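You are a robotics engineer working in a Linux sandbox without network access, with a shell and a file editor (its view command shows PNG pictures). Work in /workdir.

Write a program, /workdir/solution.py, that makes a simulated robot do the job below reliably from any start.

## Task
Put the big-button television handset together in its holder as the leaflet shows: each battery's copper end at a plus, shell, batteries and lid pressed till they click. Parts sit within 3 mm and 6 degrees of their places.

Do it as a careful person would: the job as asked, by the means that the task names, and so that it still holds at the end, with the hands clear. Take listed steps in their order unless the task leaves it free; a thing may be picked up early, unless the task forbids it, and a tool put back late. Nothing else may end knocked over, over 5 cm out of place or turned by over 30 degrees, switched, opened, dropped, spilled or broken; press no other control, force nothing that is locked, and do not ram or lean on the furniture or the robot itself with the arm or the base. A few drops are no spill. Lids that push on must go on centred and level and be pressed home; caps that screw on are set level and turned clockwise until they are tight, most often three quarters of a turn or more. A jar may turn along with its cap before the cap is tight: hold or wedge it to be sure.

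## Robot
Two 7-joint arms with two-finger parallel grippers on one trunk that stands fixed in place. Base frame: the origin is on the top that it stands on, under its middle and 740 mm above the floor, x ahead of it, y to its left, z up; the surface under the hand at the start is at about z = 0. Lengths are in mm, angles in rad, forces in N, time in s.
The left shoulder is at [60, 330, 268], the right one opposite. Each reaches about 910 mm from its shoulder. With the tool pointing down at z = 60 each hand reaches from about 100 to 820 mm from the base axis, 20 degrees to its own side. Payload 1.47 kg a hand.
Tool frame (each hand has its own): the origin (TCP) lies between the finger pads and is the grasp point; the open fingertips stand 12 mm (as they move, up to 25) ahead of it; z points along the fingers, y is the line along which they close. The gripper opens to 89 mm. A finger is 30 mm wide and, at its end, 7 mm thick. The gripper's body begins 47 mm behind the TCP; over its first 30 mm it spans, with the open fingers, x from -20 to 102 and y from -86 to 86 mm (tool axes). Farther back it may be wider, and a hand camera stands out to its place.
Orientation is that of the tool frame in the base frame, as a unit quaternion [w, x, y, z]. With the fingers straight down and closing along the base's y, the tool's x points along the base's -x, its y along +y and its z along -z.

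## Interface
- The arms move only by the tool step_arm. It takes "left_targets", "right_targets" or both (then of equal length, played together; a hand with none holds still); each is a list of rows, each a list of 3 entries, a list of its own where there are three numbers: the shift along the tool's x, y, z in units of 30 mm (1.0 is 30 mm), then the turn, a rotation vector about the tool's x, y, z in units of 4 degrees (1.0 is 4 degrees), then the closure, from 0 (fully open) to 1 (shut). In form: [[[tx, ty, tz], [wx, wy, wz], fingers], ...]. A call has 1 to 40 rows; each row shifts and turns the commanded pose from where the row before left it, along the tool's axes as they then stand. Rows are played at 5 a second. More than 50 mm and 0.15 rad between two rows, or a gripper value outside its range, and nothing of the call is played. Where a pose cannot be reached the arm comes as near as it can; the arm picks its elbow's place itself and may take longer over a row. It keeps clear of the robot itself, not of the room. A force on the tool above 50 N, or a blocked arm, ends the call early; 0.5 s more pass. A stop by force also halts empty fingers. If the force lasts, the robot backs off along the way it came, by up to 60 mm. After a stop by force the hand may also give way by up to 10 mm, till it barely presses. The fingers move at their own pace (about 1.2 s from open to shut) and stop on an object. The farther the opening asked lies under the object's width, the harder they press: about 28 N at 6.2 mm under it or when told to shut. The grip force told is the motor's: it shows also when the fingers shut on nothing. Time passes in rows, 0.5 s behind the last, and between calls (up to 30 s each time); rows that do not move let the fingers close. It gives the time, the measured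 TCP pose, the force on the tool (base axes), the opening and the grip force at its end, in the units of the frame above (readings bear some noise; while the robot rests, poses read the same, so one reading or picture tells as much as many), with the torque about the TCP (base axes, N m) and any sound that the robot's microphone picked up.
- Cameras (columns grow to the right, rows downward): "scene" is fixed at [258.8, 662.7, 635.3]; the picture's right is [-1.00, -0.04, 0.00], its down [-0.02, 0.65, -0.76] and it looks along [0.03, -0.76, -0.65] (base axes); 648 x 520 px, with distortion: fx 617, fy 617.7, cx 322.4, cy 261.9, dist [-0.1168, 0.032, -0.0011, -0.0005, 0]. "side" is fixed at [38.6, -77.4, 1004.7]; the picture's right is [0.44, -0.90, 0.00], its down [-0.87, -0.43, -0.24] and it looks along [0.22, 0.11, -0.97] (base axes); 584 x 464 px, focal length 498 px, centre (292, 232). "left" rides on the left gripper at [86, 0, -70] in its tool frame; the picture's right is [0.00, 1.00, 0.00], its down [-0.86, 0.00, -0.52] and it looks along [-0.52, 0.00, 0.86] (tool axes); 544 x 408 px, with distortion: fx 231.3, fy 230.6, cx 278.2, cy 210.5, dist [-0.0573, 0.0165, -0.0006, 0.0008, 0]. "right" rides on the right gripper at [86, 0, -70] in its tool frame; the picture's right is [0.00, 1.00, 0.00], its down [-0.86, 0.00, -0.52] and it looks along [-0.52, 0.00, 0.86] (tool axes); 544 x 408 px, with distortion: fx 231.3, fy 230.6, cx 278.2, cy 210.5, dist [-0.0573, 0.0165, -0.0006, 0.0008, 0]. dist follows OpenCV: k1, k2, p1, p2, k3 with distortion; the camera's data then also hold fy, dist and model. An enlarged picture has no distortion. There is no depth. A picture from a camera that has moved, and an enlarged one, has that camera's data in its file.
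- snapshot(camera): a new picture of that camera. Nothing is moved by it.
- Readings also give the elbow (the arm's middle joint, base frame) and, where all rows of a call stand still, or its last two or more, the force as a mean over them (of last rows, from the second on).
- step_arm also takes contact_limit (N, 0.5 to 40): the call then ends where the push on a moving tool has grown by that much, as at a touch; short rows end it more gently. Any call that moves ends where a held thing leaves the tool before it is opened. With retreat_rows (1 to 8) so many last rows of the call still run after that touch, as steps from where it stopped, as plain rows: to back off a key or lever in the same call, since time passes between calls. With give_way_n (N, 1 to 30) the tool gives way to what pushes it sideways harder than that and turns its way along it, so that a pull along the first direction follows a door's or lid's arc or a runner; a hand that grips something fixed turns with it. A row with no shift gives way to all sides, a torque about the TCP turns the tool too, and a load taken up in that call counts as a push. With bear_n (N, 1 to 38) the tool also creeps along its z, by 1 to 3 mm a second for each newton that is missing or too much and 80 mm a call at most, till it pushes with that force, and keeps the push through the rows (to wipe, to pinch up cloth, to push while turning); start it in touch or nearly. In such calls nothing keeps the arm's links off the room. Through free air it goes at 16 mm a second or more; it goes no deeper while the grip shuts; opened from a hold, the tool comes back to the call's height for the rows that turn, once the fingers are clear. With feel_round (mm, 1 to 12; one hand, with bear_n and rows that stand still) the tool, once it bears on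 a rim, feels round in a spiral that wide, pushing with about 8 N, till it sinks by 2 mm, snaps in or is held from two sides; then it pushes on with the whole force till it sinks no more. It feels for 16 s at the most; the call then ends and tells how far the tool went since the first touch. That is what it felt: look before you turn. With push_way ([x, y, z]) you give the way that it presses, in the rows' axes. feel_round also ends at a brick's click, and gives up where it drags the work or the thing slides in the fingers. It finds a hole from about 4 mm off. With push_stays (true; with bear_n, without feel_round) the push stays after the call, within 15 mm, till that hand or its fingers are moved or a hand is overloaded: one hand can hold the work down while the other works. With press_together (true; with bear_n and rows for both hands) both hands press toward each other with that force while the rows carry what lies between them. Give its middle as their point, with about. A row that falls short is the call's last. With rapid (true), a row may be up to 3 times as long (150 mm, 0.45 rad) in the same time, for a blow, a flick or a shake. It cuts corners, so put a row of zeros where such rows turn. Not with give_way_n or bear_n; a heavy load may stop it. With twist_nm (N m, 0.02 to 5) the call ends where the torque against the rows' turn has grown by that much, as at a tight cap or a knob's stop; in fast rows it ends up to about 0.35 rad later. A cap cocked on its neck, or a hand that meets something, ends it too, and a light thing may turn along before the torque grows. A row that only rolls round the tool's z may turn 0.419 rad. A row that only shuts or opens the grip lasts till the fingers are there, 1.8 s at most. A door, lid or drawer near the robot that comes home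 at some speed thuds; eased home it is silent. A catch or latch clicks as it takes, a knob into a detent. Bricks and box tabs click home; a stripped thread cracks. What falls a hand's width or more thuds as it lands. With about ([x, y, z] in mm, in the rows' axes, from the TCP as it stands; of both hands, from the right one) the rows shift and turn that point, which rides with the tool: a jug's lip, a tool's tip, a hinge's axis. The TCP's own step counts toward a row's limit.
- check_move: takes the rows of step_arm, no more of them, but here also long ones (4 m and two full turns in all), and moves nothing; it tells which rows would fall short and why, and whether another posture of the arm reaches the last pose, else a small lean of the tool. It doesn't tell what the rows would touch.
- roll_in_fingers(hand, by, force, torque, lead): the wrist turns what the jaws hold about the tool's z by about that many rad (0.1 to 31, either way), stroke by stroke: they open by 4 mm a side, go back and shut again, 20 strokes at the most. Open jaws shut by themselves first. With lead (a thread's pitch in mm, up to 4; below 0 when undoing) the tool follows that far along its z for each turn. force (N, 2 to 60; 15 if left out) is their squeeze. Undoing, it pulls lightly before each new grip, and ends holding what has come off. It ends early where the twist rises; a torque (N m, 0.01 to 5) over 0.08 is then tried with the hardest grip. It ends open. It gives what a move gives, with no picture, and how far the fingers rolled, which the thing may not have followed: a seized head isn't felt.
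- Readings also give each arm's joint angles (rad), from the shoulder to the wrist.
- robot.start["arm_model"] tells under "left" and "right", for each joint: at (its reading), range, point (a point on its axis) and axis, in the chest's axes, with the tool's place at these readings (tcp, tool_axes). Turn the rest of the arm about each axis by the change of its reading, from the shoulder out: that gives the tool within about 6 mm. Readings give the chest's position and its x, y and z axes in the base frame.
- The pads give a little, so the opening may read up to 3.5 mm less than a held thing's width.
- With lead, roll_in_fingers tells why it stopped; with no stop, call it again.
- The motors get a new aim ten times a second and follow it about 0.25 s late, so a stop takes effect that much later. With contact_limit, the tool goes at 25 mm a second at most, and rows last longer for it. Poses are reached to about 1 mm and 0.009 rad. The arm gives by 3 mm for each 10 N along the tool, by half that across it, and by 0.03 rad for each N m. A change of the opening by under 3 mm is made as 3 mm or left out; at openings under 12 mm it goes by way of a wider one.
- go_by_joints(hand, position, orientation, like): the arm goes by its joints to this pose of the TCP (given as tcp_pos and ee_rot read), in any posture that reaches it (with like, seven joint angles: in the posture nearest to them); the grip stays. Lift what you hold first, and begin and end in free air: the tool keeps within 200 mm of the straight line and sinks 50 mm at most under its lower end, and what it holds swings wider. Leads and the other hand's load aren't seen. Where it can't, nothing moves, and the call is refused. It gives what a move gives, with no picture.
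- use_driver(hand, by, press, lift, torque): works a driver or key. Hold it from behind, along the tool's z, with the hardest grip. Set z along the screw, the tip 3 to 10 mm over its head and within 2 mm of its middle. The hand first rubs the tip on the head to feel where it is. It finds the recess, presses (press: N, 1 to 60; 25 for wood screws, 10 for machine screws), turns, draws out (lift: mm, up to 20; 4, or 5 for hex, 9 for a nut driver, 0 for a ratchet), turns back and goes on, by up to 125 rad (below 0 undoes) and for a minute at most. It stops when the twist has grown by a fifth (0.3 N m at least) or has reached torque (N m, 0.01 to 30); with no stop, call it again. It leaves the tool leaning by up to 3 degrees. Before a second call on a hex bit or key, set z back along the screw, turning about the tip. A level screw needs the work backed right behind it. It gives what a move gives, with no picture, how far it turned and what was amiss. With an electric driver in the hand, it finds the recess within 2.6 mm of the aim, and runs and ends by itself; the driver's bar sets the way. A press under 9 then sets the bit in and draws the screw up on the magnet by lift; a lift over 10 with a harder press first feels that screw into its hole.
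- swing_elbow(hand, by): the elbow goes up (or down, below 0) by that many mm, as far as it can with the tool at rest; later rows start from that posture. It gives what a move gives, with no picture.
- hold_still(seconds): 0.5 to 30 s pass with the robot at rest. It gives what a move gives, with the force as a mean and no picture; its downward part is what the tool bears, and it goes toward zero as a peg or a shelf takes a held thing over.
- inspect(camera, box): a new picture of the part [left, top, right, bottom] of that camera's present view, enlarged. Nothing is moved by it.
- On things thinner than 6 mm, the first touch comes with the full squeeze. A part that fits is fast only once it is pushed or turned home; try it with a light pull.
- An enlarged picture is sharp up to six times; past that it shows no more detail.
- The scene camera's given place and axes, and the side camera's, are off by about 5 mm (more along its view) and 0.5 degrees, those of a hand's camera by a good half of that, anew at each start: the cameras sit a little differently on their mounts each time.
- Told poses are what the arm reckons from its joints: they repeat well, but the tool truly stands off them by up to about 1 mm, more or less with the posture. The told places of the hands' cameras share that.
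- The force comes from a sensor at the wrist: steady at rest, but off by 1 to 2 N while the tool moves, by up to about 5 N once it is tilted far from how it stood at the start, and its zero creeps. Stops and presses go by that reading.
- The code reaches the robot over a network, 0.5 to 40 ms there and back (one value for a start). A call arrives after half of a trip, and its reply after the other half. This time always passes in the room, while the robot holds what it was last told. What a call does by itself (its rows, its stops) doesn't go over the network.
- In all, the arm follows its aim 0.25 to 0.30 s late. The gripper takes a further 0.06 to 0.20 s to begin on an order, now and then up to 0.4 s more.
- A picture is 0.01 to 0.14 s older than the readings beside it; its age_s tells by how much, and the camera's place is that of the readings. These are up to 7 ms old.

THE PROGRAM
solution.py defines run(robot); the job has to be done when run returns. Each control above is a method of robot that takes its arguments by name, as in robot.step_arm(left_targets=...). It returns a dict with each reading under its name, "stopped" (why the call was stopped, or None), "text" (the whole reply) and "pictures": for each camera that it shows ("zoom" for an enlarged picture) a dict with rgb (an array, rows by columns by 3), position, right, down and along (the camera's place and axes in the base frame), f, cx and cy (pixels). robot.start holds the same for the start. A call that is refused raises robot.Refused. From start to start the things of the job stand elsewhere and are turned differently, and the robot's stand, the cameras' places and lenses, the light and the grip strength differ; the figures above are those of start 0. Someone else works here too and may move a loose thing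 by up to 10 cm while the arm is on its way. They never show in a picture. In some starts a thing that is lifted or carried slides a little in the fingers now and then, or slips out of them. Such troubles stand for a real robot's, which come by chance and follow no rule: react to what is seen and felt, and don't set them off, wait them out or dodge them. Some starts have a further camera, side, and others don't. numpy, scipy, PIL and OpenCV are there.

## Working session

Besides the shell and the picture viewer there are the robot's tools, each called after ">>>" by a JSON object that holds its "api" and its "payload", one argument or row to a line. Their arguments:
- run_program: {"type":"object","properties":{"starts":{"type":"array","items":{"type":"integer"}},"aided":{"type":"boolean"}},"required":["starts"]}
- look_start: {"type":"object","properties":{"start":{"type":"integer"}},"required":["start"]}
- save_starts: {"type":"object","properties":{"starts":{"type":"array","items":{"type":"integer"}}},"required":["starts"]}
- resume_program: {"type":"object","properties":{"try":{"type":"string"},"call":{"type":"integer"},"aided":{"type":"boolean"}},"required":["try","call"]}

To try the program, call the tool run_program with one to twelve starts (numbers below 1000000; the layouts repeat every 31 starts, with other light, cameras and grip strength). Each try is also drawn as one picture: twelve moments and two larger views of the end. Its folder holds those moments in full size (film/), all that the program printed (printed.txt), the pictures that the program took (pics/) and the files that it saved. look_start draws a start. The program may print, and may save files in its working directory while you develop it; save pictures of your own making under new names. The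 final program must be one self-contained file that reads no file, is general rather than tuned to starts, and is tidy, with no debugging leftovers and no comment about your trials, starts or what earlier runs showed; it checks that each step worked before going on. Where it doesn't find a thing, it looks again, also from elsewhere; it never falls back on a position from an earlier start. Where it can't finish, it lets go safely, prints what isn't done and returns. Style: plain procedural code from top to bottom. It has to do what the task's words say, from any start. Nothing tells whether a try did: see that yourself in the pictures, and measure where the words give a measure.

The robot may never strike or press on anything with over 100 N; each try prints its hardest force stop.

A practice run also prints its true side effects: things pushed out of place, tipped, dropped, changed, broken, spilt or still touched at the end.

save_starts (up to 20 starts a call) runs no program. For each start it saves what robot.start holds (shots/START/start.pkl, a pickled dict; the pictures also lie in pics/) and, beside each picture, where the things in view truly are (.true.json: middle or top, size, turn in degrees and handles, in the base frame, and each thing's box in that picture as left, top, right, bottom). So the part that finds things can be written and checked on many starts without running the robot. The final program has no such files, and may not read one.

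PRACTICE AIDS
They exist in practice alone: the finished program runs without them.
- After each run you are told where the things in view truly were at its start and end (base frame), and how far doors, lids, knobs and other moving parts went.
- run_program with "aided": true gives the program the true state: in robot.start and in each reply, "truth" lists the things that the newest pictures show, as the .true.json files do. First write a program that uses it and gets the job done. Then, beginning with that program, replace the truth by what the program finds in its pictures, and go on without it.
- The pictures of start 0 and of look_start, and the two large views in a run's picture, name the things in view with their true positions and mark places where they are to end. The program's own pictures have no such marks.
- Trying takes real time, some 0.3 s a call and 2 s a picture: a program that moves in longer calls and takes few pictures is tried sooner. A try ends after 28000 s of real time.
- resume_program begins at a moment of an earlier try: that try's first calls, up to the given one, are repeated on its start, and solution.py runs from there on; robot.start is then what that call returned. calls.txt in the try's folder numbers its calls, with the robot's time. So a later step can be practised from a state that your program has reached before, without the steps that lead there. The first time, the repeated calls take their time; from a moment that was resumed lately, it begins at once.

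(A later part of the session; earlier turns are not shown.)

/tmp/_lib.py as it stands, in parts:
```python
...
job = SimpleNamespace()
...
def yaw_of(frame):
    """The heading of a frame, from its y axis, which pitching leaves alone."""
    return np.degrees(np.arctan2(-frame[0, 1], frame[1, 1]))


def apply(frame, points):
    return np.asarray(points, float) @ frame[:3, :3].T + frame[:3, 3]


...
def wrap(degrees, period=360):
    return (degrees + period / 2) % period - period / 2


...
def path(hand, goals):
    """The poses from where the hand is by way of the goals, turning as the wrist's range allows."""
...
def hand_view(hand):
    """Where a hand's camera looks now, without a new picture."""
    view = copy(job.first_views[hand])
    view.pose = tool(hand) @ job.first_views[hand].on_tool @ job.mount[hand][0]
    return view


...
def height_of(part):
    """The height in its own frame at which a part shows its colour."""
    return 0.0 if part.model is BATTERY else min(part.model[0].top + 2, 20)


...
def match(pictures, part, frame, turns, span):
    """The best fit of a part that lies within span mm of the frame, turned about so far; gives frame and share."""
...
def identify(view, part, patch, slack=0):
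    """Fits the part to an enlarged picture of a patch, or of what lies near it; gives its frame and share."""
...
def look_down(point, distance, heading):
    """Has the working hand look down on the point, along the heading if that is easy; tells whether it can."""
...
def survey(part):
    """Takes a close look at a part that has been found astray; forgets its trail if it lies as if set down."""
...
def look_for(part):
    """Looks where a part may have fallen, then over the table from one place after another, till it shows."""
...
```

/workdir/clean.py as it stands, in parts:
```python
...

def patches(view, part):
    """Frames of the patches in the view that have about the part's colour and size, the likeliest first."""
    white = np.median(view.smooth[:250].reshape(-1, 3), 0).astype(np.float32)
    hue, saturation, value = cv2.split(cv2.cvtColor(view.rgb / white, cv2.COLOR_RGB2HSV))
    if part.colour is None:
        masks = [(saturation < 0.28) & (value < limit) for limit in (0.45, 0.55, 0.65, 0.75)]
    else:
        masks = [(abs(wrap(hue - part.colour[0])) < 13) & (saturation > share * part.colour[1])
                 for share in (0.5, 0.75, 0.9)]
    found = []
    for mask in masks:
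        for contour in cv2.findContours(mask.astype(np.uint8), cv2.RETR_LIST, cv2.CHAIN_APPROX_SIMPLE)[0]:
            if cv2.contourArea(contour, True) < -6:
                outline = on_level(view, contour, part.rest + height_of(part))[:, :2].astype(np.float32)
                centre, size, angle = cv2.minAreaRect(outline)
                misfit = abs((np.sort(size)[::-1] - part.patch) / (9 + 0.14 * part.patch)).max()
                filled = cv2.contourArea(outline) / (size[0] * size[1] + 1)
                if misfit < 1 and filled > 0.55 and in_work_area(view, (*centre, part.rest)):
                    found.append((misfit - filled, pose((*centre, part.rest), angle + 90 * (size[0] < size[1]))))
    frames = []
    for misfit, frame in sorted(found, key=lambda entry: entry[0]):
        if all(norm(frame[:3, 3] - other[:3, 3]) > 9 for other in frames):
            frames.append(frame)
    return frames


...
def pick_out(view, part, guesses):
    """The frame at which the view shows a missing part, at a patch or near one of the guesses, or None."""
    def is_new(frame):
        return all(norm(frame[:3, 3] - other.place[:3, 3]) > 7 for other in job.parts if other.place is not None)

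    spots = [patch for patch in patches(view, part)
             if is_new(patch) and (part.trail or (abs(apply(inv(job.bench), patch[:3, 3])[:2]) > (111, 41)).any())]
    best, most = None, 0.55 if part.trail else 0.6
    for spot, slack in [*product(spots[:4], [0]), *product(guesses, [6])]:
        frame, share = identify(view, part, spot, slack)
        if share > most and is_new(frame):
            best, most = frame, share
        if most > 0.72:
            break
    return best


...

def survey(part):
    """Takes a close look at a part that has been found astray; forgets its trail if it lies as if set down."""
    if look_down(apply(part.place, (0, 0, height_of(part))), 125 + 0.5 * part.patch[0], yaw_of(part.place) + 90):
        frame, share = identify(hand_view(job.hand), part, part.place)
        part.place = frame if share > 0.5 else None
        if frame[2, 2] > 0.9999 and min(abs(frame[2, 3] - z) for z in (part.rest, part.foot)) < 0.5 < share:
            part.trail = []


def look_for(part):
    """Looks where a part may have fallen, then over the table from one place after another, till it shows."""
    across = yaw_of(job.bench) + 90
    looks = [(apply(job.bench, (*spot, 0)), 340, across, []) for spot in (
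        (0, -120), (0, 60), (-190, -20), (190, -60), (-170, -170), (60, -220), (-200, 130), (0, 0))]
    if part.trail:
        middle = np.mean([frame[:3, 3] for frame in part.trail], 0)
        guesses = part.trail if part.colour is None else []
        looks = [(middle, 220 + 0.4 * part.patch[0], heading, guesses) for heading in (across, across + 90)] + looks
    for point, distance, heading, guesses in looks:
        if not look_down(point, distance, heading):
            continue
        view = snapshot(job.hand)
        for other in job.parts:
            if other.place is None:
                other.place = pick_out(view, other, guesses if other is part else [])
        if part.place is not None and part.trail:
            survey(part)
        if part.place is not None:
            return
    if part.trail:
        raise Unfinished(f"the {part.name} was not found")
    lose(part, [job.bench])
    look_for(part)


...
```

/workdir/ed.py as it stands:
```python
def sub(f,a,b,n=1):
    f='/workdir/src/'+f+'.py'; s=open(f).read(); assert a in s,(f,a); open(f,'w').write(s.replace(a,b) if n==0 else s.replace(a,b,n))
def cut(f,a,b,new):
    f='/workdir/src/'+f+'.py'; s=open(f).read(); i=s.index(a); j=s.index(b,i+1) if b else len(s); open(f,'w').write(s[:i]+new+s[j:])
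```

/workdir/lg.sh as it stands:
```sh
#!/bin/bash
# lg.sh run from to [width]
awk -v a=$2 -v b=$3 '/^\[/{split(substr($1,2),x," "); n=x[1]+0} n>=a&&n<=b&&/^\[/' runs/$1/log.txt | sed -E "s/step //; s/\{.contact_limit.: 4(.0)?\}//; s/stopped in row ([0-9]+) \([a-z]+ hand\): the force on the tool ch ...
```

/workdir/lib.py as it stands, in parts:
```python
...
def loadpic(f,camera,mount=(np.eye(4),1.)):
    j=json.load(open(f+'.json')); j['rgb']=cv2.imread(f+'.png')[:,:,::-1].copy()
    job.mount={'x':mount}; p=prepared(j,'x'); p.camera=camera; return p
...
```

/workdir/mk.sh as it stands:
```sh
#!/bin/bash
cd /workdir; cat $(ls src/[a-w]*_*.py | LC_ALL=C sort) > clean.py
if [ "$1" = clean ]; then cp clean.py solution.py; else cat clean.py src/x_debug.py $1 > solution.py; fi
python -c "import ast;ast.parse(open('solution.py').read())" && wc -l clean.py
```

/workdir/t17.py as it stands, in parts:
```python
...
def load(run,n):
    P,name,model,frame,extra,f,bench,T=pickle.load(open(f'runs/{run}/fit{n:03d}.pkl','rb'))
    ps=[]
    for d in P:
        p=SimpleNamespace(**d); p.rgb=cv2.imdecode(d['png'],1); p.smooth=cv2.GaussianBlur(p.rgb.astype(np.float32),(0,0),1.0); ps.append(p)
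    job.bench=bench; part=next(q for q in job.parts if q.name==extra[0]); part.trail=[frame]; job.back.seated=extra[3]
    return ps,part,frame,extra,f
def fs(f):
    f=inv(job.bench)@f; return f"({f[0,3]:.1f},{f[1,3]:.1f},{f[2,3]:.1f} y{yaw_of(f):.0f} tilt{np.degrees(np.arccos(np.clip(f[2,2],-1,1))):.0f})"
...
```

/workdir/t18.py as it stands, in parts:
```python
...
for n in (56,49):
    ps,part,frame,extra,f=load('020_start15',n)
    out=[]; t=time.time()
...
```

View /workdir/v/a.png

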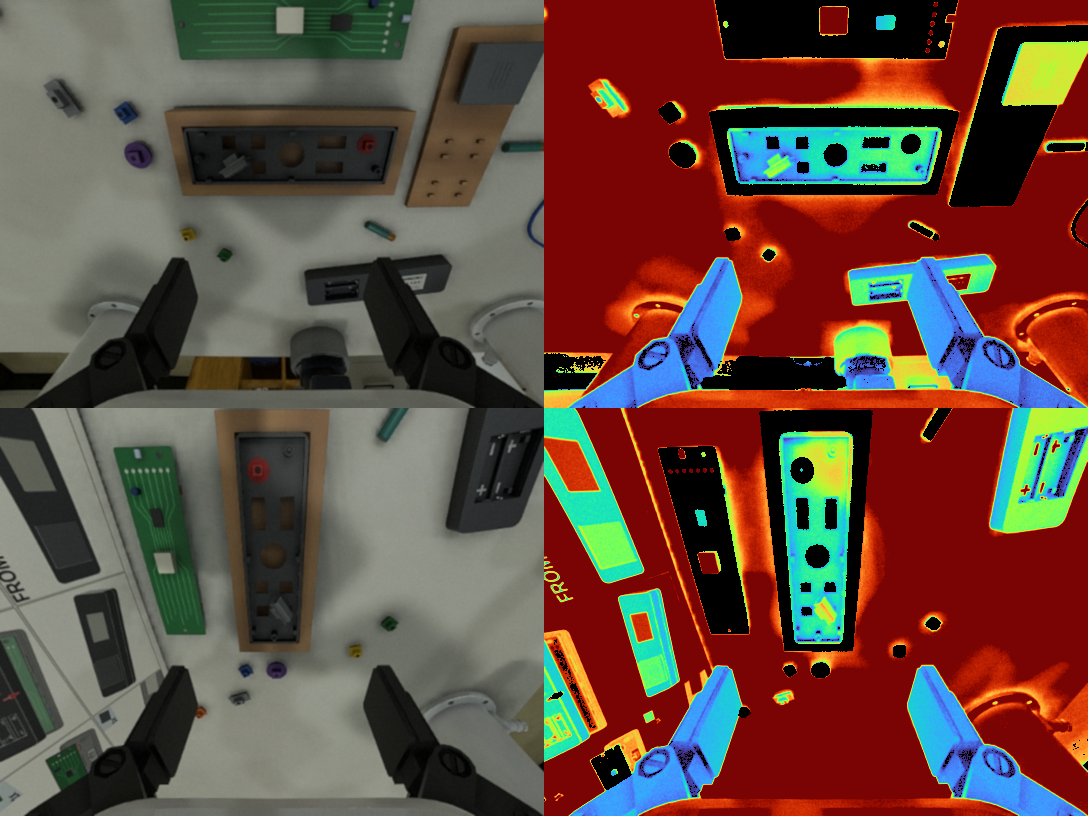

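```bash
cd /workdir && cat > /tmp/e.py <<'EOF'
import sys; sys.path.insert(0,'/workdir')
from ed import *
cut('e_find','def patches(view, part):','    found = []\n    for mask','''def colour_masks(view, part):
    """Where the view has about the part's colour, at several thresholds."""
    white = np.median(view.smooth[:250].reshape(-1, 3), 0).astype(np.float32)
    hue, saturation, value = cv2.split(cv2.cvtColor(view.rgb / white, cv2.COLOR_RGB2HSV))
    if part.colour is not None:
        return [(abs(wrap(hue - part.colour[0])) < 13) & (saturation > share * part.colour[1])
                for share in (0.5, 0.75, 0.9)]
    bands = [(0, high) for high in (0.45, 0.55, 0.65, 0.75)]
    if part.trail:
        bands += [(low, low + 0.33) for low in (0.3, 0.37, 0.44, 0.52, 0.6)]
    return [(saturation < 0.28) & (low < value) & (value < high) for low, high in bands]


def patches(view, part):
    """Frames of the patches in the view that have about the part's colour and size, the likeliest first."""
''')
sub('e_find','for mask in masks:','for mask in colour_masks(view, part):')
EOF
python /tmp/e.py; cat > t19.py <<'EOF'
from t17 import *
for f,n in (('195',49),('205',56)):
    ps,part,frame,extra,_=load('020_start15',n)
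    v=loadpic(f'runs/020_start15/pics/{f}_left','left'); v.pose=ps[0].pose; v.in_front=ps[0].in_front
    P=patches(v,part); print([fs(p) for p in P])
    p=min(P,key=lambda p:norm((inv(job.bench)@p)[:2,3]-(-53,-6)))
    for span in (7.6,4):
        t=time.time(); g,sh=match(ps,part,p,range(0,180,10),span); print(span,fs(g),sh,time.time()-t)
EOF
python t19.py
```

```text
['(-59.0,-13.1,-0.1 y-148 tilt0)', '(-80.5,-133.2,-0.1 y-110 tilt0)', '(-208.2,52.6,-0.1 y117 tilt0)']
7.6 (-48.9,-11.6,29.5 y32 tilt115) 0.7698757763975155 4.706580638885498
4 (-48.9,-11.6,29.5 y32 tilt115) 0.7698757763975155 5.027514696121216
['(-258.5,277.2,-0.1 y122 tilt0)', '(-65.2,-7.5,-0.1 y-155 tilt0)', '(-207.3,50.9,-0.1 y121 tilt0)', '(-78.4,-134.7,-0.1 y-123 tilt0)', '(78.9,-199.1,-0.1 y-172 tilt0)']
7.6 (-48.8,-12.4,28.5 y33 tilt115) 0.8944444444444444 4.917795419692993
4 (-48.8,-12.4,28.5 y33 tilt115) 0.8944444444444444 4.740826606750488
```

```bash
cd /workdir && cat > /tmp/e.py <<'EOF'
import sys; sys.path.insert(0,'/workdir')
from ed import *
sub('f_look','best, most = None, 0.55 if part.trail else 0.6','best, most = None, 0.58')
cut('f_look','def survey(part):','def look_for(part):','''def survey(part):
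    """Makes sure, from close by, of a part that has been found astray; forgets its trail if it lies as if set down."""
    frame, part.place = part.place, None
    if look_down(apply(frame, (0, 0, height_of(part))), 125 + 0.5 * part.patch[0], yaw_of(frame) + 90):
        frame, share = identify(hand_view(job.hand), part, frame)
        if share > 0.55:
            part.place = frame
            if frame[2, 2] > 0.9999 and min(abs(frame[2, 3] - z) for z in (part.rest, part.foot)) < 0.5:
                part.trail = []


''')
sub('f_look','guesses = part.trail if part.colour is None else []','guesses = [] if part.colour or part.button else part.trail')
EOF
python /tmp/e.py; ./mk.sh
```

```text
1212 clean.py
```

>>> {"api": "run_program", "payload": {
  "starts": [14,12,2,6,9,22]
}}

```text
start 14: the program ran to its end; ended at 420 s after 193 calls; force stops 0; side effects: none; picture: runs/021_start14/film.png
truly, at the start (base frame, mm): round button middle [339.0, 78.0, 8.0], turned -100.0 degrees; rocker button middle [73.0, -13.0, 8.0], turned 102.0 degrees; rocker button middle [378.0, 99.0, 8.0], turned 108.0 degrees; big round button middle [282.0, 107.0, 8.0], turned -55.0 degrees; square button middle [519.0, 143.0, 8.0], turned 141.0 degrees; square button middle [228.0, -56.0, 8.0], turned 175.0 degrees; square button middle [172.0, 63.0, 8.0], turned -81.0 degrees; square button middle [402.0, 40.0, 8.0], turned -172.0 degrees; circuit board middle [419.0, -149.0, 17.0], turned -90.0 degrees; handset back shell middle [69.0, -108.0, 10.0], turned 4.0 degrees; copper-ended battery middle [201.0, -258.0, 13.0], turned 61.0 degrees; copper-ended battery middle [176.0, -343.0, 5.0], turned -27.0 degrees; battery lid middle [332.0, -259.0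, 18.0], turned -83.0 degrees; router middle [524.0, -388.0, 80.0], turned -90.0 degrees; handset leaflet middle [570.0, -110.0, 133.0], turned -94.0 degrees; video plug middle [358.0, -403.0, 6.0], turned -90.0 degrees
truly, at the end (base frame, mm): round button middle [316.0, -163.0, 19.0], turned -90.0 degrees; rocker button middle [73.0, -13.0, 8.0], turned 102.0 degrees; rocker button middle [378.0, 99.0, 8.0], turned 108.0 degrees; big round button middle [282.0, 107.0, 8.0], turned -55.0 degrees; square button middle [519.0, 143.0, 8.0], turned 141.0 degrees; square button middle [228.0, -56.0, 8.0], turned 175.0 degrees; square button middle [172.0, 63.0, 8.0], turned -81.0 degrees; square button middle [402.0, 40.0, 8.0], turned -172.0 degrees; circuit board middle [419.0, -149.0, 17.0], turned -90.0 degrees; handset back shell middle [69.0, -108.0, 10.0], turned 4.0 degrees; copper-ended battery middle [201.0, -258.0, 13.0], turned 61.0 degrees; copper-ended battery middle [176.0, -343.0, 5.0], turned -27.0 degrees; battery lid middle [332.0, -259.0, 18.0], turned -83.0 degrees; network plug middle [360.0, -573.0, 7.0], turned -90.0 degrees; video lead middle [244.0, -455.0, 3.0]; video plug middle [358.0, -507.0, 6.0], turned -90.0 degrees
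72 loca first rocker; 98 gras first rocker; 133 gras first rocker; 148 go ; Stopped: the first rocker was not found. Not fitted: first rocker, second rocker, big button, orange button, green button, yellow button, blue button, circuit board, back shell, first battery, second battery, battery lid

start 12: the program ran to its end; ended at 681 s after 394 calls; force stops 0; side effects: none; picture: runs/021_start12/film.png
truly, at the start (base frame, mm): round button middle [300.0, 325.0, 8.0], turned 81.0 degrees; rocker button middle [412.0, 204.0, 8.0], turned -167.0 degrees; rocker button middle [195.0, 433.0, 8.0], turned -100.0 degrees; big round button middle [384.0, 302.0, 8.0], turned 17.0 degrees; square button middle [211.0, 367.0, 8.0], turned -85.0 degrees; square button middle [501.0, 387.0, 8.0], turned -108.0 degrees; square button middle [258.0, 269.0, 8.0], turned -164.0 degrees; square button middle [420.0, 359.0, 8.0], turned 19.0 degrees; circuit board middle [315.0, 540.0, 17.0], turned 48.0 degrees; handset back shell middle [619.0, 450.0, 10.0], turned -177.0 degrees; copper-ended battery middle [624.0, 673.0, 5.0], turned -165.0 degrees; copper-ended battery middle [513.0, 657.0, 13.0], turned 63.0 degrees; battery lid middle [456.0, 687.0, 18.0], turned 63.0 degrees; handset leaflet middle [210.0, 670.0, 133.0], turned 45.0 degrees; ribbed rest middle [315.0, 540.0, 6.0], turned 48.0 degrees; handset front shell middle [414.0, 492.0, 24.0], turned 45.0 degrees
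truly, at the end (base frame, mm): round button middle [457.0, 550.0, 19.0], turned 140.0 degrees; rocker button middle [451.0, 510.0, 19.0], turned -135.0 degrees; big round button middle [415.0, 492.0, 19.0], turned 46.0 degrees; square button middle [383.0, 478.0, 19.0], turned -45.0 degrees; square button middle [401.0, 460.0, 19.0], turned -135.0 degrees; square button middle [363.0, 459.0, 19.0], turned -135.0 degrees; square button middle [381.0, 441.0, 19.0], turned 45.0 degrees; circuit board middle [413.0, 491.0, 32.0], turned 45.0 degrees; handset back shell middle [414.0, 491.0, 33.0], turned 45.0 degrees; copper-ended battery middle [384.0, 452.0, 37.0], turned 45.0 degrees; copper-ended battery middle [513.0, 657.0, 13.0], turned 63.0 degrees; battery lid middle [456.0, 687.0, 18.0], turned 63.0 degrees
70 gras second rocker; 88 down second rocker; 123 down orange; 158 down yellow; 175 go held thing l; 179 down blue; 181 show blue; 263 show first battery; 271 gras first battery; 282 gras first battery; 292 gras first battery; 302 gras first battery; 312 gras first battery; 322 gras first battery; 332 gras first battery; 341 gras first battery; 351 gras first battery; 361 gras first battery; 370 gras first battery; 380 gras first battery; 390 gras first battery; Stopped: the first battery would not go in. Not fitted: first battery, second battery, battery lid

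start 2: the program ran to its end; ended at 331 s after 257 calls; force stops 0; side effects: none; picture: runs/021_start2/film.png
truly, at the start (base frame, mm): round button middle [454.0, 145.0, 8.0], turned 14.0 degrees; rocker button middle [191.0, 158.0, 8.0], turned -78.0 degrees; rocker button middle [410.0, 200.0, 8.0], turned -99.0 degrees; big round button middle [249.0, 50.0, 8.0], turned -96.0 degrees; square button middle [333.0, 224.0, 8.0], turned 122.0 degrees; square button middle [171.0, 61.0, 8.0], turned -119.0 degrees; square button middle [320.0, 161.0, 8.0], turned 109.0 degrees; square button middle [487.0, 105.0, 8.0], turned -105.0 degrees; circuit board middle [474.0, -20.0, 17.0], turned -86.0 degrees; handset back shell middle [183.0, -101.0, 10.0], turned 105.0 degrees; copper-ended battery middle [337.0, -322.0, 5.0], turned -55.0 degrees; copper-ended battery middle [363.0, -216.0, 13.0], turned -100.0 degrees; battery lid middle [427.0, -228.0, 18.0], turned -100.0 degrees; handset front shell middle [355.0, -40.0, 24.0], turned -90.0 degrees; battery rest middle [378.0, -219.0, 9.0], turned -100.0 degrees; ribbed rest middle [474.0, -20.0, 6.0], turned -86.0 degrees
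truly, at the end (base frame, mm): round button middle [366.0, -112.0, 19.0], turned 0.0 degrees; rocker button middle [367.0, -79.0, 19.0], turned -90.0 degrees; rocker button middle [342.0, -80.0, 19.0], turned -90.0 degrees; big round button middle [355.0, -41.0, 19.0], turned -91.0 degrees; square button middle [367.0, -9.0, 19.0], turned 90.0 degrees; square button middle [342.0, -9.0, 19.0], turned 180.0 degrees; square button middle [367.0, 19.0, 19.0], turned 90.0 degrees; square button middle [342.0, 19.0, 19.0], turned -90.0 degrees; circuit board middle [355.0, -39.0, 32.0], turned -90.0 degrees; handset back shell middle [355.0, -39.0, 33.0], turned -90.0 degrees; copper-ended battery middle [362.0, 10.0, 37.0], turned 90.0 degrees; copper-ended battery middle [348.0, 10.0, 37.0], turned -90.0 degrees; battery lid middle [355.0, 10.0, 43.0], turned -90.0 degrees; network plug middle [410.0, -523.0, 7.0], turned -90.0 degrees; video lead middle [294.0, -405.0, 3.0]
The handset is put together.

start 6: the program ran to its end; ended at 451 s after 321 calls; force stops 0; side effects: none; picture: runs/021_start6/film.png
truly, at the start (base frame, mm): round button middle [471.0, 88.0, 8.0], turned -99.0 degrees; rocker button middle [324.0, 180.0, 8.0], turned 43.0 degrees; rocker button middle [401.0, 234.0, 8.0], turned 13.0 degrees; big round button middle [336.0, 124.0, 8.0], turned 126.0 degrees; square button middle [472.0, 178.0, 8.0], turned 139.0 degrees; square button middle [211.0, 110.0, 8.0], turned -126.0 degrees; square button middle [303.0, 269.0, 8.0], turned -101.0 degrees; square button middle [413.0, 175.0, 8.0], turned -33.0 degrees; circuit board middle [471.0, -52.0, 17.0], turned -91.0 degrees; handset back shell middle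 [205.0, -33.0, 10.0], turned 73.0 degrees; copper-ended battery middle [243.0, -230.0, 5.0], turned 18.0 degrees; copper-ended battery middle [310.0, -265.0, 13.0], turned -73.0 degrees; battery lid middle [371.0, -246.0, 18.0], turned -73.0 degrees; handset front shell middle [355.0, -40.0, 24.0], turned -90.0 degrees; ribbed rest middle [471.0, -52.0, 6.0], turned -91.0 degrees; handset leaflet middle [620.0, -45.0, 133.0], turned -92.0 degrees
truly, at the end (base frame, mm): round button middle [367.0, -113.0, 19.0], turned -92.0 degrees; rocker button middle [368.0, -79.0, 19.0], turned 90.0 degrees; rocker button middle [343.0, -79.0, 19.0], turned -90.0 degrees; big round button middle [355.0, -41.0, 19.0], turned 90.0 degrees; square button middle [368.0, -10.0, 19.0], turned 90.0 degrees; square button middle [343.0, -10.0, 19.0], turned 180.0 degrees; square button middle [368.0, 18.0, 19.0], turned -90.0 degrees; square button middle [343.0, 19.0, 19.0], turned 1.0 degrees; circuit board middle [356.0, -39.0, 32.0], turned -90.0 degrees; handset back shell middle [356.0, -39.0, 33.0], turned -90.0 degrees; copper-ended battery middle [363.0, 10.0, 37.0], turned 90.0 degrees; copper-ended battery middle [348.0, 10.0, 37.0], turned -90.0 degrees; battery lid middle [356.0, 10.0, 43.0], turned -90.0 degrees; network plug middle [410.0, -523.0, 7.0], turned -90.0 degrees; video lead middle [293.0, -405.0, 3.0]; video plug middle [407.0, -457.0, 6.0], turned -90.0 degrees
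94 loca big; 240 gras second battery; 257 down second battery; 264 go held thing l; 268 down second battery; 270 show second battery; 284 down second battery; The handset is put together.
321 go ;

start 9: the program ran to its end; ended at 482 s after 328 calls; force stops 0; side effects: none; picture: runs/021_start9/film.png
truly, at the start (base frame, mm): round button middle [406.0, 141.0, 8.0], turned -125.0 degrees; rocker button middle [227.0, 164.0, 8.0], turned 42.0 degrees; rocker button middle [277.0, 129.0, 8.0], turned -32.0 degrees; big round button middle [452.0, 65.0, 8.0], turned -114.0 degrees; square button middle [440.0, 210.0, 8.0], turned 95.0 degrees; square button middle [252.0, 74.0, 8.0], turned -79.0 degrees; square button middle [385.0, 101.0, 8.0], turned -82.0 degrees; square button middle [344.0, 114.0, 8.0], turned 160.0 degrees; circuit board middle [449.0, -94.0, 17.0], turned -84.0 degrees; handset back shell middle [176.0, -35.0, 10.0], turned -24.0 degrees; copper-ended battery middle [168.0, -246.0, 5.0], turned -106.0 degrees; copper-ended battery middle [294.0, -228.0, 13.0], turned -90.0 degrees; battery lid middle [360.0, -216.0, 18.0], turned -97.0 degrees; handset front shell middle [355.0, -40.0, 24.0], turned -90.0 degrees; ribbed rest middle [449.0, -94.0, 6.0], turned -84.0 degrees; battery rest middle [310.0, -210.0, 9.0], turned -97.0 degrees
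truly, at the end (base frame, mm): round button middle [367.0, -112.0, 19.0], turned 180.0 degrees; rocker button middle [343.0, -80.0, 19.0], turned 91.0 degrees; rocker button middle [368.0, -79.0, 19.0], turned -90.0 degrees; big round button middle [355.0, -42.0, 19.0], turned -88.0 degrees; square button middle [368.0, -9.0, 19.0], turned 90.0 degrees; square button middle [343.0, -9.0, 19.0], turned -90.0 degrees; square button middle [368.0, 19.0, 19.0], turned -90.0 degrees; square button middle [343.0, 19.0, 19.0], turned 178.0 degrees; circuit board middle [356.0, -39.0, 32.0], turned -90.0 degrees; handset back shell middle [356.0, -39.0, 33.0], turned -90.0 degrees; copper-ended battery middle [348.0, 10.0, 37.0], turned -90.0 degrees; copper-ended battery middle [363.0, 10.0, 37.0], turned 90.0 degrees; battery lid middle [356.0, 10.0, 43.0], turned -91.0 degrees; network plug middle [410.0, -523.0, 7.0], turned -90.0 degrees; video lead middle [293.0, -405.0, 3.0]
80 go held thing l; 84 down second rocker; 86 show second rocker; 103 tip second rocker; 249 down first battery; 272 gras second battery; 290 down second battery; The handset is put together.

start 22: the program ran to its end; ended at 316 s after 241 calls; force stops 0; side effects: none; picture: runs/021_start22/film.png
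truly, at the start (base frame, mm): round button middle [573.0, -196.0, 8.0], turned 111.0 degrees; rocker button middle [402.0, -174.0, 8.0], turned 77.0 degrees; rocker button middle [472.0, -197.0, 8.0], turned 162.0 degrees; big round button middle [449.0, -286.0, 8.0], turned 46.0 degrees; square button middle [525.0, -154.0, 8.0], turned -2.0 degrees; square button middle [373.0, -340.0, 8.0], turned -51.0 degrees; square button middle [367.0, -221.0, 8.0], turned -139.0 degrees; square button middle [544.0, -232.0, 8.0], turned 42.0 degrees; circuit board middle [668.0, -300.0, 17.0], turned -48.0 degrees; handset back shell middle [459.0, -531.0, 10.0], turned -36.0 degrees; copper-ended battery middle [613.0, -609.0, 13.0], turned -50.0 degrees; copper-ended battery middle [687.0, -620.0, 5.0], turned 41.0 degrees; battery lid middle [697.0, -538.0, 18.0], turned -50.0 degrees; handset front shell middle [598.0, -378.0, 24.0], turned -45.0 degrees
truly, at the end (base frame, mm): round button middle [657.0, -421.0, 19.0], turned 53.0 degrees; rocker button middle [617.0, -415.0, 19.0], turned -45.0 degrees; rocker button middle [635.0, -397.0, 19.0], turned 135.0 degrees; big round button middle [599.0, -379.0, 19.0], turned 46.0 degrees; square button middle [585.0, -348.0, 19.0], turned -45.0 degrees; square button middle [568.0, -365.0, 19.0], turned -45.0 degrees; square button middle [566.0, -328.0, 19.0], turned -135.0 degrees; square button middle [548.0, -346.0, 19.0], turned 45.0 degrees; circuit board middle [598.0, -378.0, 32.0], turned -45.0 degrees; handset back shell middle [598.0, -378.0, 33.0], turned -45.0 degrees; copper-ended battery middle [568.0, -338.0, 37.0], turned 135.0 degrees; copper-ended battery middle [558.0, -348.0, 37.0], turned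 -45.0 degrees; battery lid middle [563.0, -343.0, 43.0], turned -45.0 degrees
The handset is put together.
```

```bash
cd /workdir; ./lg.sh 021_start14 62 150 135 | grep -v "set_opening\|slide/lift"
```

```text
[63 63s] r go/put_in 15 (73.58,10.26,56.20 y89.67 t0.1,0.2) F [ 0.1 0. -0.2] o 7.5 J0.8,-0.2,-0.3 
[64 63s] fit#30 sits_well ROUND 0.68 (73.16,9.67,21.41 y-90.34 t0.1,-0.2) d (0.08,-0.29,-0.00 y-0.01 t0.0,-0.0)
[65 63s] fit#31 measure_base shell 0.64 (-0.03,0.15,-0.09 y0.04 t-0.0,-0.0) d (-0.03,0.15,-0.09 y0.04 t-0.0,-0.0)
[66 64s] r creep/lower_in 5 (72.78,11.26,48.20 y90.13 t0.1,0.2) F [ 0.1 0.1 -0.4] o 7.5 J0.8,-0.2,-0.3 
[69 68s] r go/hover 2 (72.68,11.65,81.40 y90.13 t0.1,-0.2) F [-0.2 -0.1 -0.2] o 31.6 J0.9,-0.3,-0.3 
[70 68s] fit#32 shows_seated ROUND 0.91 (72.72,10.68,10.93 y-89.97 t-0.1,0.0) d (0.52,-0.24,0.02 y-0.01 t-0.1,0.0)
[70 68s] ==== plan first rocker right 270 (0, 0, 0) (-75.94,-232.12,-0.00 y-168.04 t0.0,0.0)
[71 73s] r go/hover 8 (-74.79,-229.87,69.90 y101.83 t-0.1,-0.2) F [-0.2 0.3 -0.1] o 34.7 J2.7,-0.6,-1.3 
[72 73s] fit#33 locate ROCKER 0.26 (-69.18,-231.02,0.00 y-162.75 t0.0,-0.0) d (-6.84,0.33,0.00 y5.30 t-0.0,0.0)
[72 73s] !!!! FAILED locate first rocker
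[73 74s] swin r straighten/go/look_down 0 (-74.69,-229.77,69.80 y101.83 t-0.2,-0.3) F [ 0.2 -0.1 -0.1] o 34.7 J2.7,-0.6,-1.3 {'hand': '
[74 77s] r go/look_down 10 (-123.05,-204.17,156.70 y149.75 t15.1,0.2) F [-0.2 0.1 -0.5] o 88.7 J3.0,-0.9,-1.4 
[76 77s] fit#34 identify* ROCKER 0.20 (-164.10,-265.52,17.27 y-154.90 t6.2,49.3) d (-2.02,-0.70,17.27 y-34.71 t6.2,49.3)
[77 82s] swin r straighten/go/look_down 0 (-123.05,-204.07,156.60 y149.74 t15.0,0.2) F [-0.2 -0.1 -0.3] o 88.7 J2.7,-0.2,-1.3 {'hand': 
[78 84s] r go/look_down 2 (-123.15,-203.87,156.50 y149.74 t15.0,0.2) F [-0.3 0.2 -0.5] o 88.7 J2.7,-0.2,-1.3 
[80 84s] fit#35 identify* ROCKER 0.00 (96.78,-190.84,-0.00 y-171.05 t0.0,0.0) d (-4.71,-5.07,0.00 y40.00 t0.0,0.0)
[81 84s] fit#36 identify* ROCKER 0.17 (-47.17,-243.79,33.27 y-1.93 t-3.3,-58.4) d (10.19,2.52,33.27 y-162.72 t-3.3,-58.4)
[82 84s] fit#37 identify* ROCKER 0.51 (45.93,-286.44,-3.93 y106.77 t4.8,65.4) d (-10.04,5.76,-3.93 y14.35 t4.8,65.4)
[83 99s] swin r straighten/go/look_down 0 (-124.25,-204.28,157.00 y149.74 t15.0,0.2) F [-0.3 0.1 -0.3] o 88.7 J2.1,-0.1,-0.7 {'hand': '
[84 101s] r go/look_down 9 (0.26,-69.10,249.40 y89.88 t15.1,0.1) F [-0.7 0.3 -0.7] o 88.7 J1.6,-0.6,-0.7 
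[86 101s] fit#38 identify* ROCKER 0.84 (-76.15,-231.98,0.00 y-167.99 t0.0,0.0) d (0.31,-0.69,0.00 y2.43 t0.0,0.0)
[87 107s] swin r straighten/go/look_down 0 (0.06,-69.30,249.10 y90.01 t15.1,-0.0) F [-0.5 0. -0.5] o 88.7 J1.2,-0.5,-0.4 {'hand': 'righ
[88 110s] r go/look_down 11 (-133.02,-214.20,57.60 y162.00 t15.1,-0.0) F [-0.1 -0.1 0.1] o 88.7 J1.6,0.2,-0.1 
[89 110s] fit#39 identify* ROCKER 0.28 (-75.40,-223.04,37.98 y173.93 t-0.3,22.1) d (-2.59,-8.59,37.98 y-18.08 t-0.3,22.1)
[90 118s] r go/look_down 11 (0.47,110.40,249.80 y90.10 t14.9,0.2) F [-0.7 -0.3 -0.1] o 88.7 J1.0,0.0,-0.5 
[92 118s] fit#40 identify* ROCKER 0.85 (254.50,-120.33,9.04 y56.00 t16.1,-23.4) d (-1.60,7.17,9.04 y172.14 t16.1,-23.4)
[93 125s] r go/look_down 10 (259.95,-64.94,52.10 y86.19 t14.9,0.1) F [-0.3 -0.2 -0.8] o 88.7 J0.6,-0.6,-0.9 
[94 125s] fit#41 identify* ROCKER 0.59 (256.27,-122.72,-5.97 y64.60 t-22.1,5.4) d (-3.54,3.38,14.50 y-18.28 t40.2,-24.2)
[94 125s] ==== plan first rocker right 0 (-35, -11, 0) TIP (256.81,-120.22,-12.06 y-115.40 t0.0,0.0)
[95 131s] swin r straighten/go/hover 0 (259.65,-64.84,52.50 y86.19 t14.9,0.1) F [-0.6 0. -0.5] o 88.7 J0.2,-0.5,-0.4 {'hand': 'right', 
[96 140s] r go/hover 40 (42.72,-51.81,78.20 y-115.48 t-35.1,-0.1) F [-1.2 -0.4 -1. ] o 34.3 J0.3,-0.1,0.2 
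[97 142s] r go/hover 7 (260.65,-111.73,54.60 y-115.34 t-35.1,-0.1) F [-1. 0.3 -1.1] o 34.3 J-0.1,-0.2,-0.2 
[98 144s] r creep/grasp 15 (262.84,-105.23,29.30 y-115.20 t-35.1,0.0) F [-1.4 0.1 -0.2] o 24.5 J-0.1,-0.1,-0.2 TOUCH 9
[98 144s] !!!! FAILED grasp first rocker
[101 155s] r go/look_down 40 (43.10,-44.41,156.30 y89.76 t14.7,0.2) F [-0.8 -0.7 -0.7] o 88.7 J0.8,-0.4,-0.2 
[102 156s] r go/look_down 6 (256.95,-66.14,157.10 y89.78 t14.7,-0.0) F [-0.4 0.3 -0.6] o 88.7 J0.4,-0.9,-0.5 
[104 156s] fit#42 identify* ROCKER 0.40 (303.58,29.23,35.63 y109.87 t-52.4,5.7) d (-19.64,-2.76,35.63 y18.14 t-52.4,5.7)
[105 156s] fit#43 identify* ROCKER 0.23 (249.21,-64.90,12.39 y91.81 t-58.6,-0.1) d (-18.23,-4.86,12.39 y-0.82 t-58.6,-0.1)
[106 156s] fit#44 identify* ROCKER 0.40 (309.50,-9.06,32.55 y-94.23 t-0.6,-77.4) d (-19.72,-1.27,32.55 y175.01 t-0.6,-77.4)
[107 172s] swin r straighten/go/look_down 0 (256.65,-65.84,157.10 y89.78 t14.8,-0.0) F [-0.4 -0.4 -0.4] o 88.7 J0.2,-0.8,-0.2 {'hand': 
[108 173s] r go/look_down 6 (284.17,-73.38,157.10 y59.87 t14.9,-0.2) F [-0.2 0. -0.9] o 88.7 J0.0,-0.8,-0.3 
[110 173s] fit#45 identify* ROCKER 0.51 (39.95,-141.29,15.12 y-159.12 t-60.6,10.8) d (0.14,-3.05,15.12 y51.14 t-60.6,10.8)
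[111 173s] fit#46 identify* ROCKER 0.37 (313.18,-17.04,13.72 y-93.00 t-1.4,-74.7) d (-8.55,-5.72,13.72 y176.82 t-1.4,-74.7)
[112 173s] fit#47 identify* ROCKER 0.46 (24.07,-142.21,1.98 y-169.75 t-23.9,-15.0) d (-2.54,1.26,1.99 y41.10 t-23.9,-15.0)
[113 189s] swin r straighten/go/look_down 0 (283.97,-73.18,157.10 y59.98 t14.9,-0.2) F [-0.3 -0.1 -0.4] o 88.7 J-0.1,-0.8,-0.2 {'hand':
[114 193s] r go/look_down 13 (-0.24,-69.50,249.80 y90.11 t14.9,0.1) F [-0.4 -0.2 -0.4] o 88.7 J0.3,-0.5,0.4 
[116 193s] fit#48 identify* ROCKER 0.37 (-53.11,-300.92,5.23 y120.42 t-1.3,-68.8) d (-2.82,-1.78,5.23 y3.10 t-1.3,-68.8)
[117 193s] fit#49 identify* ROCKER 0.40 (-81.50,-46.72,38.66 y-8.49 t-2.2,-74.7) d (-11.78,-2.19,38.66 y171.40 t-2.2,-74.7)
[118 193s] fit#50 identify* ROCKER 0.00 (324.86,-294.85,-0.00 y-28.34 t0.0,0.0) d (0.80,-5.72,-0.00 y150.00 t0.0,0.0)
[119 193s] fit#51 identify* ROCKER 0.42 (57.45,125.74,9.43 y164.58 t-1.4,51.8) d (2.75,-14.48,9.43 y-9.75 t-1.4,51.8)
[120 212s] swin r straighten/go/look_down 0 (-0.24,-69.00,250.60 y90.00 t15.1,0.1) F [-0.6 0. -0.8] o 88.7 J0.6,-0.5,0.1 {'hand': 'righ
[121 213s] r go/look_down 4 (-0.29,44.30,255.00 y90.01 t-0.0,-0.3) F [ 0.1 0.1 -0.3] o 88.7 J0.5,-0.3,0.1 
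[123 215s] r go/look_down 5 (-190.56,30.78,250.10 y89.91 t14.9,-0.1) F [-0.3 0.2 -0.7] o 88.7 J0.7,0.3,0.3 
[125 215s] fit#52 identify* ROCKER 0.22 (49.80,37.62,4.66 y-179.89 t0.0,76.5) d (5.69,12.82,4.66 y0.06 t0.0,76.5)
[126 215s] fit#53 identify* ROCKER 0.25 (-199.80,178.06,22.99 y105.89 t-58.2,-8.5) d (-22.76,-4.15,22.99 y15.56 t-58.2,-8.5)
[127 215s] fit#54 identify* ROCKER 0.60 (22.44,-199.40,15.88 y-84.24 t-2.1,49.9) d (-1.88,10.53,15.88 y-178.71 t-2.1,49.9)
[128 215s] fit#55 identify* ROCKER 0.42 (156.88,22.75,17.82 y-139.92 t26.7,-29.5) d (-2.07,27.84,17.82 y122.44 t26.7,-29.5)
[129 235s] r go/look_down 9 (-6.36,-151.62,60.30 y125.70 t15.0,0.1) F [-0.3 0. -0.7] o 88.7 J0.8,-0.2,0.4 
[130 235s] fit#56 identify* ROCKER 0.63 (24.43,-205.53,18.56 y-85.68 t5.0,2.1) d (-6.33,2.93,-0.33 y-1.38 t-1.2,47.8)
[130 235s] ==== plan first rocker right 270 (0, 0, 0) TRAIL (24.43,-205.53,18.56 y-85.68 t5.0,2.1)
[131 243s] r go/hover 12 (22.85,-202.35,87.90 y-175.91 t2.1,4.9) F [-0.2 -0.1 -0.5] o 33.7 J1.9,-0.8,-0.8 
[132 246s] r creep/grasp 15 (22.65,-202.45,51.40 y-175.91 t2.2,4.9) F [ 0. 0.1 -0.2] o 27.5 J2.2,-0.8,-1.1 
[133 248s] !!!! FAILED grasp first rocker
[136 251s] swin r straighten/go/look_down 0 (23.15,-202.85,81.80 y-175.91 t2.2,4.9) F [ 0. -0.1 -0.7] o 22.1 J1.9,-0.8,-0.8 {'hand': 'r
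[137 254s] r go/look_down 12 (-3.15,-157.11,156.90 y120.05 t15.0,-0.0) F [-0.2 -0.1 -0.8] o 88.7 J1.9,-0.6,-0.8 
[139 254s] fit#57 identify* ROCKER 0.42 (219.63,161.48,10.92 y-97.32 t78.4,3.4) d (-2.31,12.59,10.92 y161.74 t78.4,3.4)
[140 254s] fit#58 identify* ROCKER 0.56 (127.06,77.11,31.08 y-179.51 t-1.9,36.9) d (5.68,8.73,31.08 y-8.08 t-1.9,36.9)
[141 254s] fit#59 identify* ROCKER 0.16 (58.81,-221.08,36.88 y3.68 t-9.0,-3.8) d (-0.81,8.48,36.88 y-116.01 t-9.0,-3.8)
[142 268s] swin r straighten/go/look_down 0 (-3.15,-157.31,156.70 y120.05 t15.0,-0.0) F [-0.2 0.1 -0.5] o 88.7 J1.3,-0.5,-0.2 {'hand': 
[143 269s] r go/look_down 2 (-2.95,-158.21,156.80 y120.05 t15.0,-0.0) F [-0.3 0.1 -0.5] o 88.7 J1.3,-0.5,-0.2 
[145 269s] fit#60 identify* ROCKER 0.41 (238.76,168.25,10.99 y-91.15 t64.6,-1.9) d (-1.23,2.89,11.00 y17.76 t64.6,-1.9)
[146 269s] fit#61 identify* ROCKER 0.45 (127.29,70.97,22.57 y-165.86 t22.7,-36.6) d (8.33,13.22,22.57 y2.45 t22.7,-36.6)
[147 269s] fit#62 identify* ROCKER 0.67 (-54.99,-311.33,26.57 y75.87 t5.1,-66.4) d (12.72,-11.64,26.57 y-14.44 t5.1,-66.4)
[148 283s] r go/look_down 12 (-92.12,-264.31,113.70 y120.16 t15.0,-0.0) F [-0.3 -0.3 -0.4] o 88.7 J1.5,-0.2,0.0 
[148 283s] GO FAILED right (-119.52,-296.94,79.69 y165.87 t15.0,0.0) at (-92.12,-264.31,113.70 y120.16 t15.0,-0.0) [ 1.46 -0.16 0.05 2.
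[149 286s] r go/look_down 11 (1.26,-69.60,250.00 y89.53 t15.2,0.2) F [-0.4 -0.1 -0.8] o 88.7 J1.1,-0.5,-0.2 
```

```bash
cd /workdir && ./lg.sh 021_start12 243 283 160; grep -h "plus" runs/021_start*/log.txt | tr '\n' ' '; grep "ROUND" runs/021_start22/log.txt | cut -c1-140
```

```text
[243 363s] l set_opening/press_home/p 1 (-1.88,0.38,86.11 y-0.44 t-0.1,-0.0) F [ 0. 0.2 -0.2] o 0.0 J-0.4,-0.0,-0.1 
[244 364s] l go/press_home 2 (-0.04,0.94,79.71 y0.07 t-0.0,-0.0) F [ 0. -0.1 -0.3] o 0.0 J-0.4,-0.0,-0.1 
[245 366s] l creep/press_home/put_in 8 (0.52,0.51,68.81 y0.07 t-0.0,-0.0) F [-0.3 0.3 0.6] o 0.0 J-0.4,0.0,-0.1 TOUCH 8
[246 368s] l bear/press_home/put_in 8 (2.57,-0.41,68.31 y0.07 t-0.2,-0.1) F [-2.7 -1.1 12. ] o 0.0 J-0.4,0.0,-0.1 {'bear_n': 12} 
[247 370s] l bear/press_home/put_in 8 (2.36,-0.34,66.91 y0.07 t-0.2,-0.1) F [-8. -3.4 23.8] o 0.0 J-0.4,0.0,-0.1 {'bear_n': 22} {'heard': 'snap'}
[248 371s] l slide/lift/press_home 4 (0.80,0.09,86.31 y0.07 t-0.1,-0.0) F [ 0. -0.1 -0.4] o 0.0 J-0.4,-0.0,-0.1 
[249 375s] l go/look_down 17 (-51.06,59.65,92.81 y90.07 t15.0,0.2) F [ 0.2 0.3 -0.3] o 88.4 J-0.5,-0.3,-0.2 
[250 375s] plus 0.3638104
[250 375s] plus -0.49674538
[250 375s] ==== plan first battery left 0 (0, 0, 0) (278.06,-20.04,5.36 y149.75 t0.0,0.0)
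[251 379s] l go/hover 15 (-51.32,-6.25,94.11 y-0.18 t0.1,0.0) F [-0.2 0.3 -0.1] o 59.7 J-0.3,-0.2,-0.1 
[252 379s] fit#89 measure_base BACK 0.72 (-1.61,-0.15,22.94 y-0.18 t-0.0,-0.0) d (-0.21,-0.66,-0.07 y0.01 t0.0,-0.0)
[253 384s] l go/hover 21 (277.95,-20.09,62.41 y149.60 t0.1,0.1) F [ 0. 0.1 -0.5] o 30.4 J-0.3,0.9,-0.3 
[254 384s] fit#90 locate BATTERY 0.53 (277.58,-20.62,5.36 y149.68 t-0.0,0.0) d (0.12,0.74,0.00 y-0.07 t-0.0,-0.0)
[255 388s] l creep/grasp 14 (278.45,-20.58,27.41 y149.60 t0.1,0.1) F [-0.1 0.1 -0.6] o 17.7 J-0.3,0.9,-0.3 
[256 389s] l set_opening/holding/gras 1 (278.37,-20.51,27.21 y149.60 t0.1,0.1) F [-0.1 0.3 -0.6] o 10.4 J-0.3,0.9,-0.3 
[257 394s] l go/put_in 24 (-52.32,-8.23,74.81 y-0.08 t0.0,0.3) F [ 0.1 0.4 -0.6] o 10.4 J-0.4,-0.1,0.0 
[258 394s] fit#91 sits_well BATTERY 0.40 (-50.78,-8.09,52.77 y-0.08 t-0.0,0.3) d (0.78,0.04,0.00 y-0.00 t-0.0,-0.0)
[259 396s] l creep/lower_in 4 (-51.25,-7.45,69.41 y-0.08 t-0.1,0.3) F [ 0.3 0.3 -0.2] o 10.4 J-0.4,-0.1,0.0 
[260 398s] l set_opening/let_go/put_i 1 (-51.18,-7.52,69.41 y-0.08 t-0.1,0.3) F [ 0.1 0.3 -0.4] o 18.0 J-0.4,-0.1,0.0 
[261 399s] l slide/lift/let_go 4 (-51.89,-7.24,99.01 y-0.08 t-0.1,0.3) F [ 0.3 0. -0.4] o 18.0 J-0.4,-0.2,0.0 
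[262 400s] l go/hover 2 (-51.68,-7.17,94.61 y0.03 t0.1,-0.2) F [ 0.2 0.3 -0.5] o 33.9 J-0.4,-0.2,0.0 
[263 400s] fit#92 shows_seated BATTERY 0.73 (-48.18,-6.47,37.19 y-0.19 t-0.1,-0.0) d (2.95,0.73,-0.00 y-0.00 t-0.1,0.0)
[263 400s] !!!! FAILED shows_seated first battery
[264 404s] l go/look_down 16 (-50.87,47.56,163.01 y90.11 t15.0,-0.2) F [ 0.2 0.3 -0.5] o 88.4 J-0.6,-0.4,-0.1 
[266 404s] fit#93 identify* BATTERY 0.90 (-48.25,-6.43,35.90 y-0.35 t4.0,0.0) d (1.79,-0.84,30.54 y-0.77 t4.0,0.0)
[266 404s] fit#94 identify* BATTERY 0.63 (-58.43,-6.37,35.34 y179.76 t-3.8,1.1) d (-1.61,0.70,29.98 y-0.66 t-3.8,1.1)
[267 408s] l go/look_down 3 (-47.64,36.38,101.01 y89.61 t0.3,0.0) F [ 0.4 0.2 -0.2] o 88.4 J-0.6,-0.2,0.1 
[268 408s] fit#95 identify* BATTERY 0.87 (-48.30,-5.85,35.68 y-0.36 t-0.3,-1.7) d (-5.07,0.58,-0.21 y0.11 t-4.3,-1.7)
[268 408s] fit#96 identify* BATTERY 0.63 (-58.28,-5.90,36.16 y178.27 t-4.4,1.7) d (4.99,-0.46,0.95 y-1.25 t-0.4,1.8)
[268 408s] ==== plan first battery left 180 (-35, -11, 0) TRAIL (-48.30,-5.85,35.68 y-0.36 t-0.3,-1.7)
[269 415s] l go/hover 17 (-42.62,-5.35,103.11 y179.61 t-35.5,1.7) F [-0.1 0.4 -0.4] o 31.3 J-0.7,0.3,0.3 
[270 418s] l creep/grasp 14 (-41.21,-5.63,71.61 y179.66 t-35.5,1.8) F [-0.7 -0.2 1.7] o 17.1 J-0.7,0.3,0.3 TOUCH 13
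[271 419s] l set_opening/holding/gras 1 (-41.28,-5.56,71.51 y179.66 t-35.5,1.8) F [ 0.2 0.5 -0.5] o 0.0 J-0.7,0.3,0.3 
[271 419s] !!!! FAILED grasp first battery
[272 421s] l set_opening/let_go/pick_ 1 (-41.35,-5.21,71.31 y179.61 t-35.5,1.7) F [-1.4 1.8 -0.9] o 18.8 J-0.7,0.3,0.3 
[273 422s] l slide/lift/let_go 4 (-41.28,-5.14,101.21 y179.65 t-35.6,1.8) F [ 0.1 0.5 -0.5] o 18.8 J-0.7,0.3,0.3 
[274 426s] l go/look_down 17 (-48.47,9.44,173.11 y89.86 t0.1,-0.1) F [ 0. 0.5 -0.4] o 88.4 J-0.5,-0.4,0.1 
[276 426s] fit#97 identify* BATTERY 0.69 (187.00,46.76,13.35 y17.69 t-0.0,0.0) d (-10.01,-0.96,7.99 y-1.89 t-0.0,0.0)
[276 426s] fit#98 identify* BATTERY 0.53 (177.27,43.66,13.36 y-162.30 t0.0,0.0) d (10.21,0.62,8.00 y-1.88 t0.0,0.0)
[277 426s] fit#99 identify* BATTERY 0.90 (-48.64,-6.17,35.62 y-1.40 t2.8,0.1) d (1.93,-9.96,30.26 y-1.71 t2.8,0.1)
[277 426s] fit#100 identify* BATTERY 0.63 (-58.83,-5.99,35.30 y178.78 t-2.7,1.3) d (-1.75,9.72,29.94 y-1.53 t-2.7,1.3)
[278 433s] l go/look_down 3 (-48.27,37.59,100.11 y88.84 t0.0,0.1) F [ 0.3 0.5 -0.4] o 88.4 J-0.6,-0.2,0.1 
[279 433s] fit#101 identify* BATTERY 0.88 (-48.74,-6.44,36.57 y-1.86 t4.1,-2.2) d (-5.05,-0.28,0.95 y-0.35 t1.3,-2.3)
[279 433s] fit#102 identify* BATTERY 0.65 (-58.88,-6.24,36.12 y178.20 t-4.7,2.1) d (5.20,0.32,1.00 y-0.30 t-1.9,2.2)
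[279 433s] ==== plan first battery left 0 (35, 11, 0) TRAIL (-48.74,-6.44,36.57 y-1.86 t4.1,-2.2)
[280 440s] l go/hover 17 (-45.73,-4.92,104.31 y-1.90 t30.5,-2.4) F [-0.1 0.7 -0.5] o 30.4 J-0.3,0.2,-0.1 
[281 443s] l creep/grasp 15 (-44.11,-5.70,71.81 y-1.82 t31.0,-2.4) F [-0.3 0.5 1.3] o 17.1 J-0.4,0.3,-0.1 TOUCH 14
[282 444s] l set_opening/holding/gras 1 (-44.11,-5.56,71.31 y-2.01 t30.8,-1.9) F [ 0. 0.6 -0.4] o 0.0 J-0.4,0.3,-0.1 
[282 444s] !!!! FAILED grasp first battery
[283 446s] l set_opening/let_go/pick_ 1 (-44.46,-5.06,71.01 y-1.91 t30.9,-1.8) F [-1.2 1.8 -0.6] o 18.8 J-0.4,0.3,-0.1 
[250 375s] plus 0.3638104 [250 375s] plus -0.49674538 [202 242s] plus 0.22238478 [202 242s] plus -0.3713811 [185 217s] plus 0.45813274 [185 217s] plus -0.42413247 [216 263s] plus 0.37702617 [216 263s] plus -0.52575743 [236 294s] plus 0.18148173 [236 294s] plus -0.3329814 [33 27s] fit#19 identify ROUND 0.89 (-146.56,111.67,-0.07 y-115.20 t-0.0,-0.0) d (0.77,0.06,0.00 y65.58 t-0.0,-0.0)
[38 31s] fit#23 locate ROUND 0.95 (-146.76,111.56,-0.05 y-112.98 t-0.0,-0.0) d (0.19,-0.13,0.02 y2.21 t-0.0,0.0)
[42 39s] fit#24 sits_well ROUND 0.66 (73.44,10.40,21.66 y-179.70 t0.3,-0.0) d (-0.19,0.33,0.00 y0.00 t0.0,-0.0)
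[48 44s] fit#26 shows_seated ROUND 0.95 (73.45,11.01,11.06 y179.60 t0.0,0.1) d (-0.47,-0.11,0.06 y-0.43 t0.0,0.1)
[136 163s] fit#55 shows_seated ROUND 0.90 (72.44,9.96,10.91 y-179.84 t-0.0,0.0) d (1.11,0.94,0.06 y0.21 t-0.0,0.0)
```

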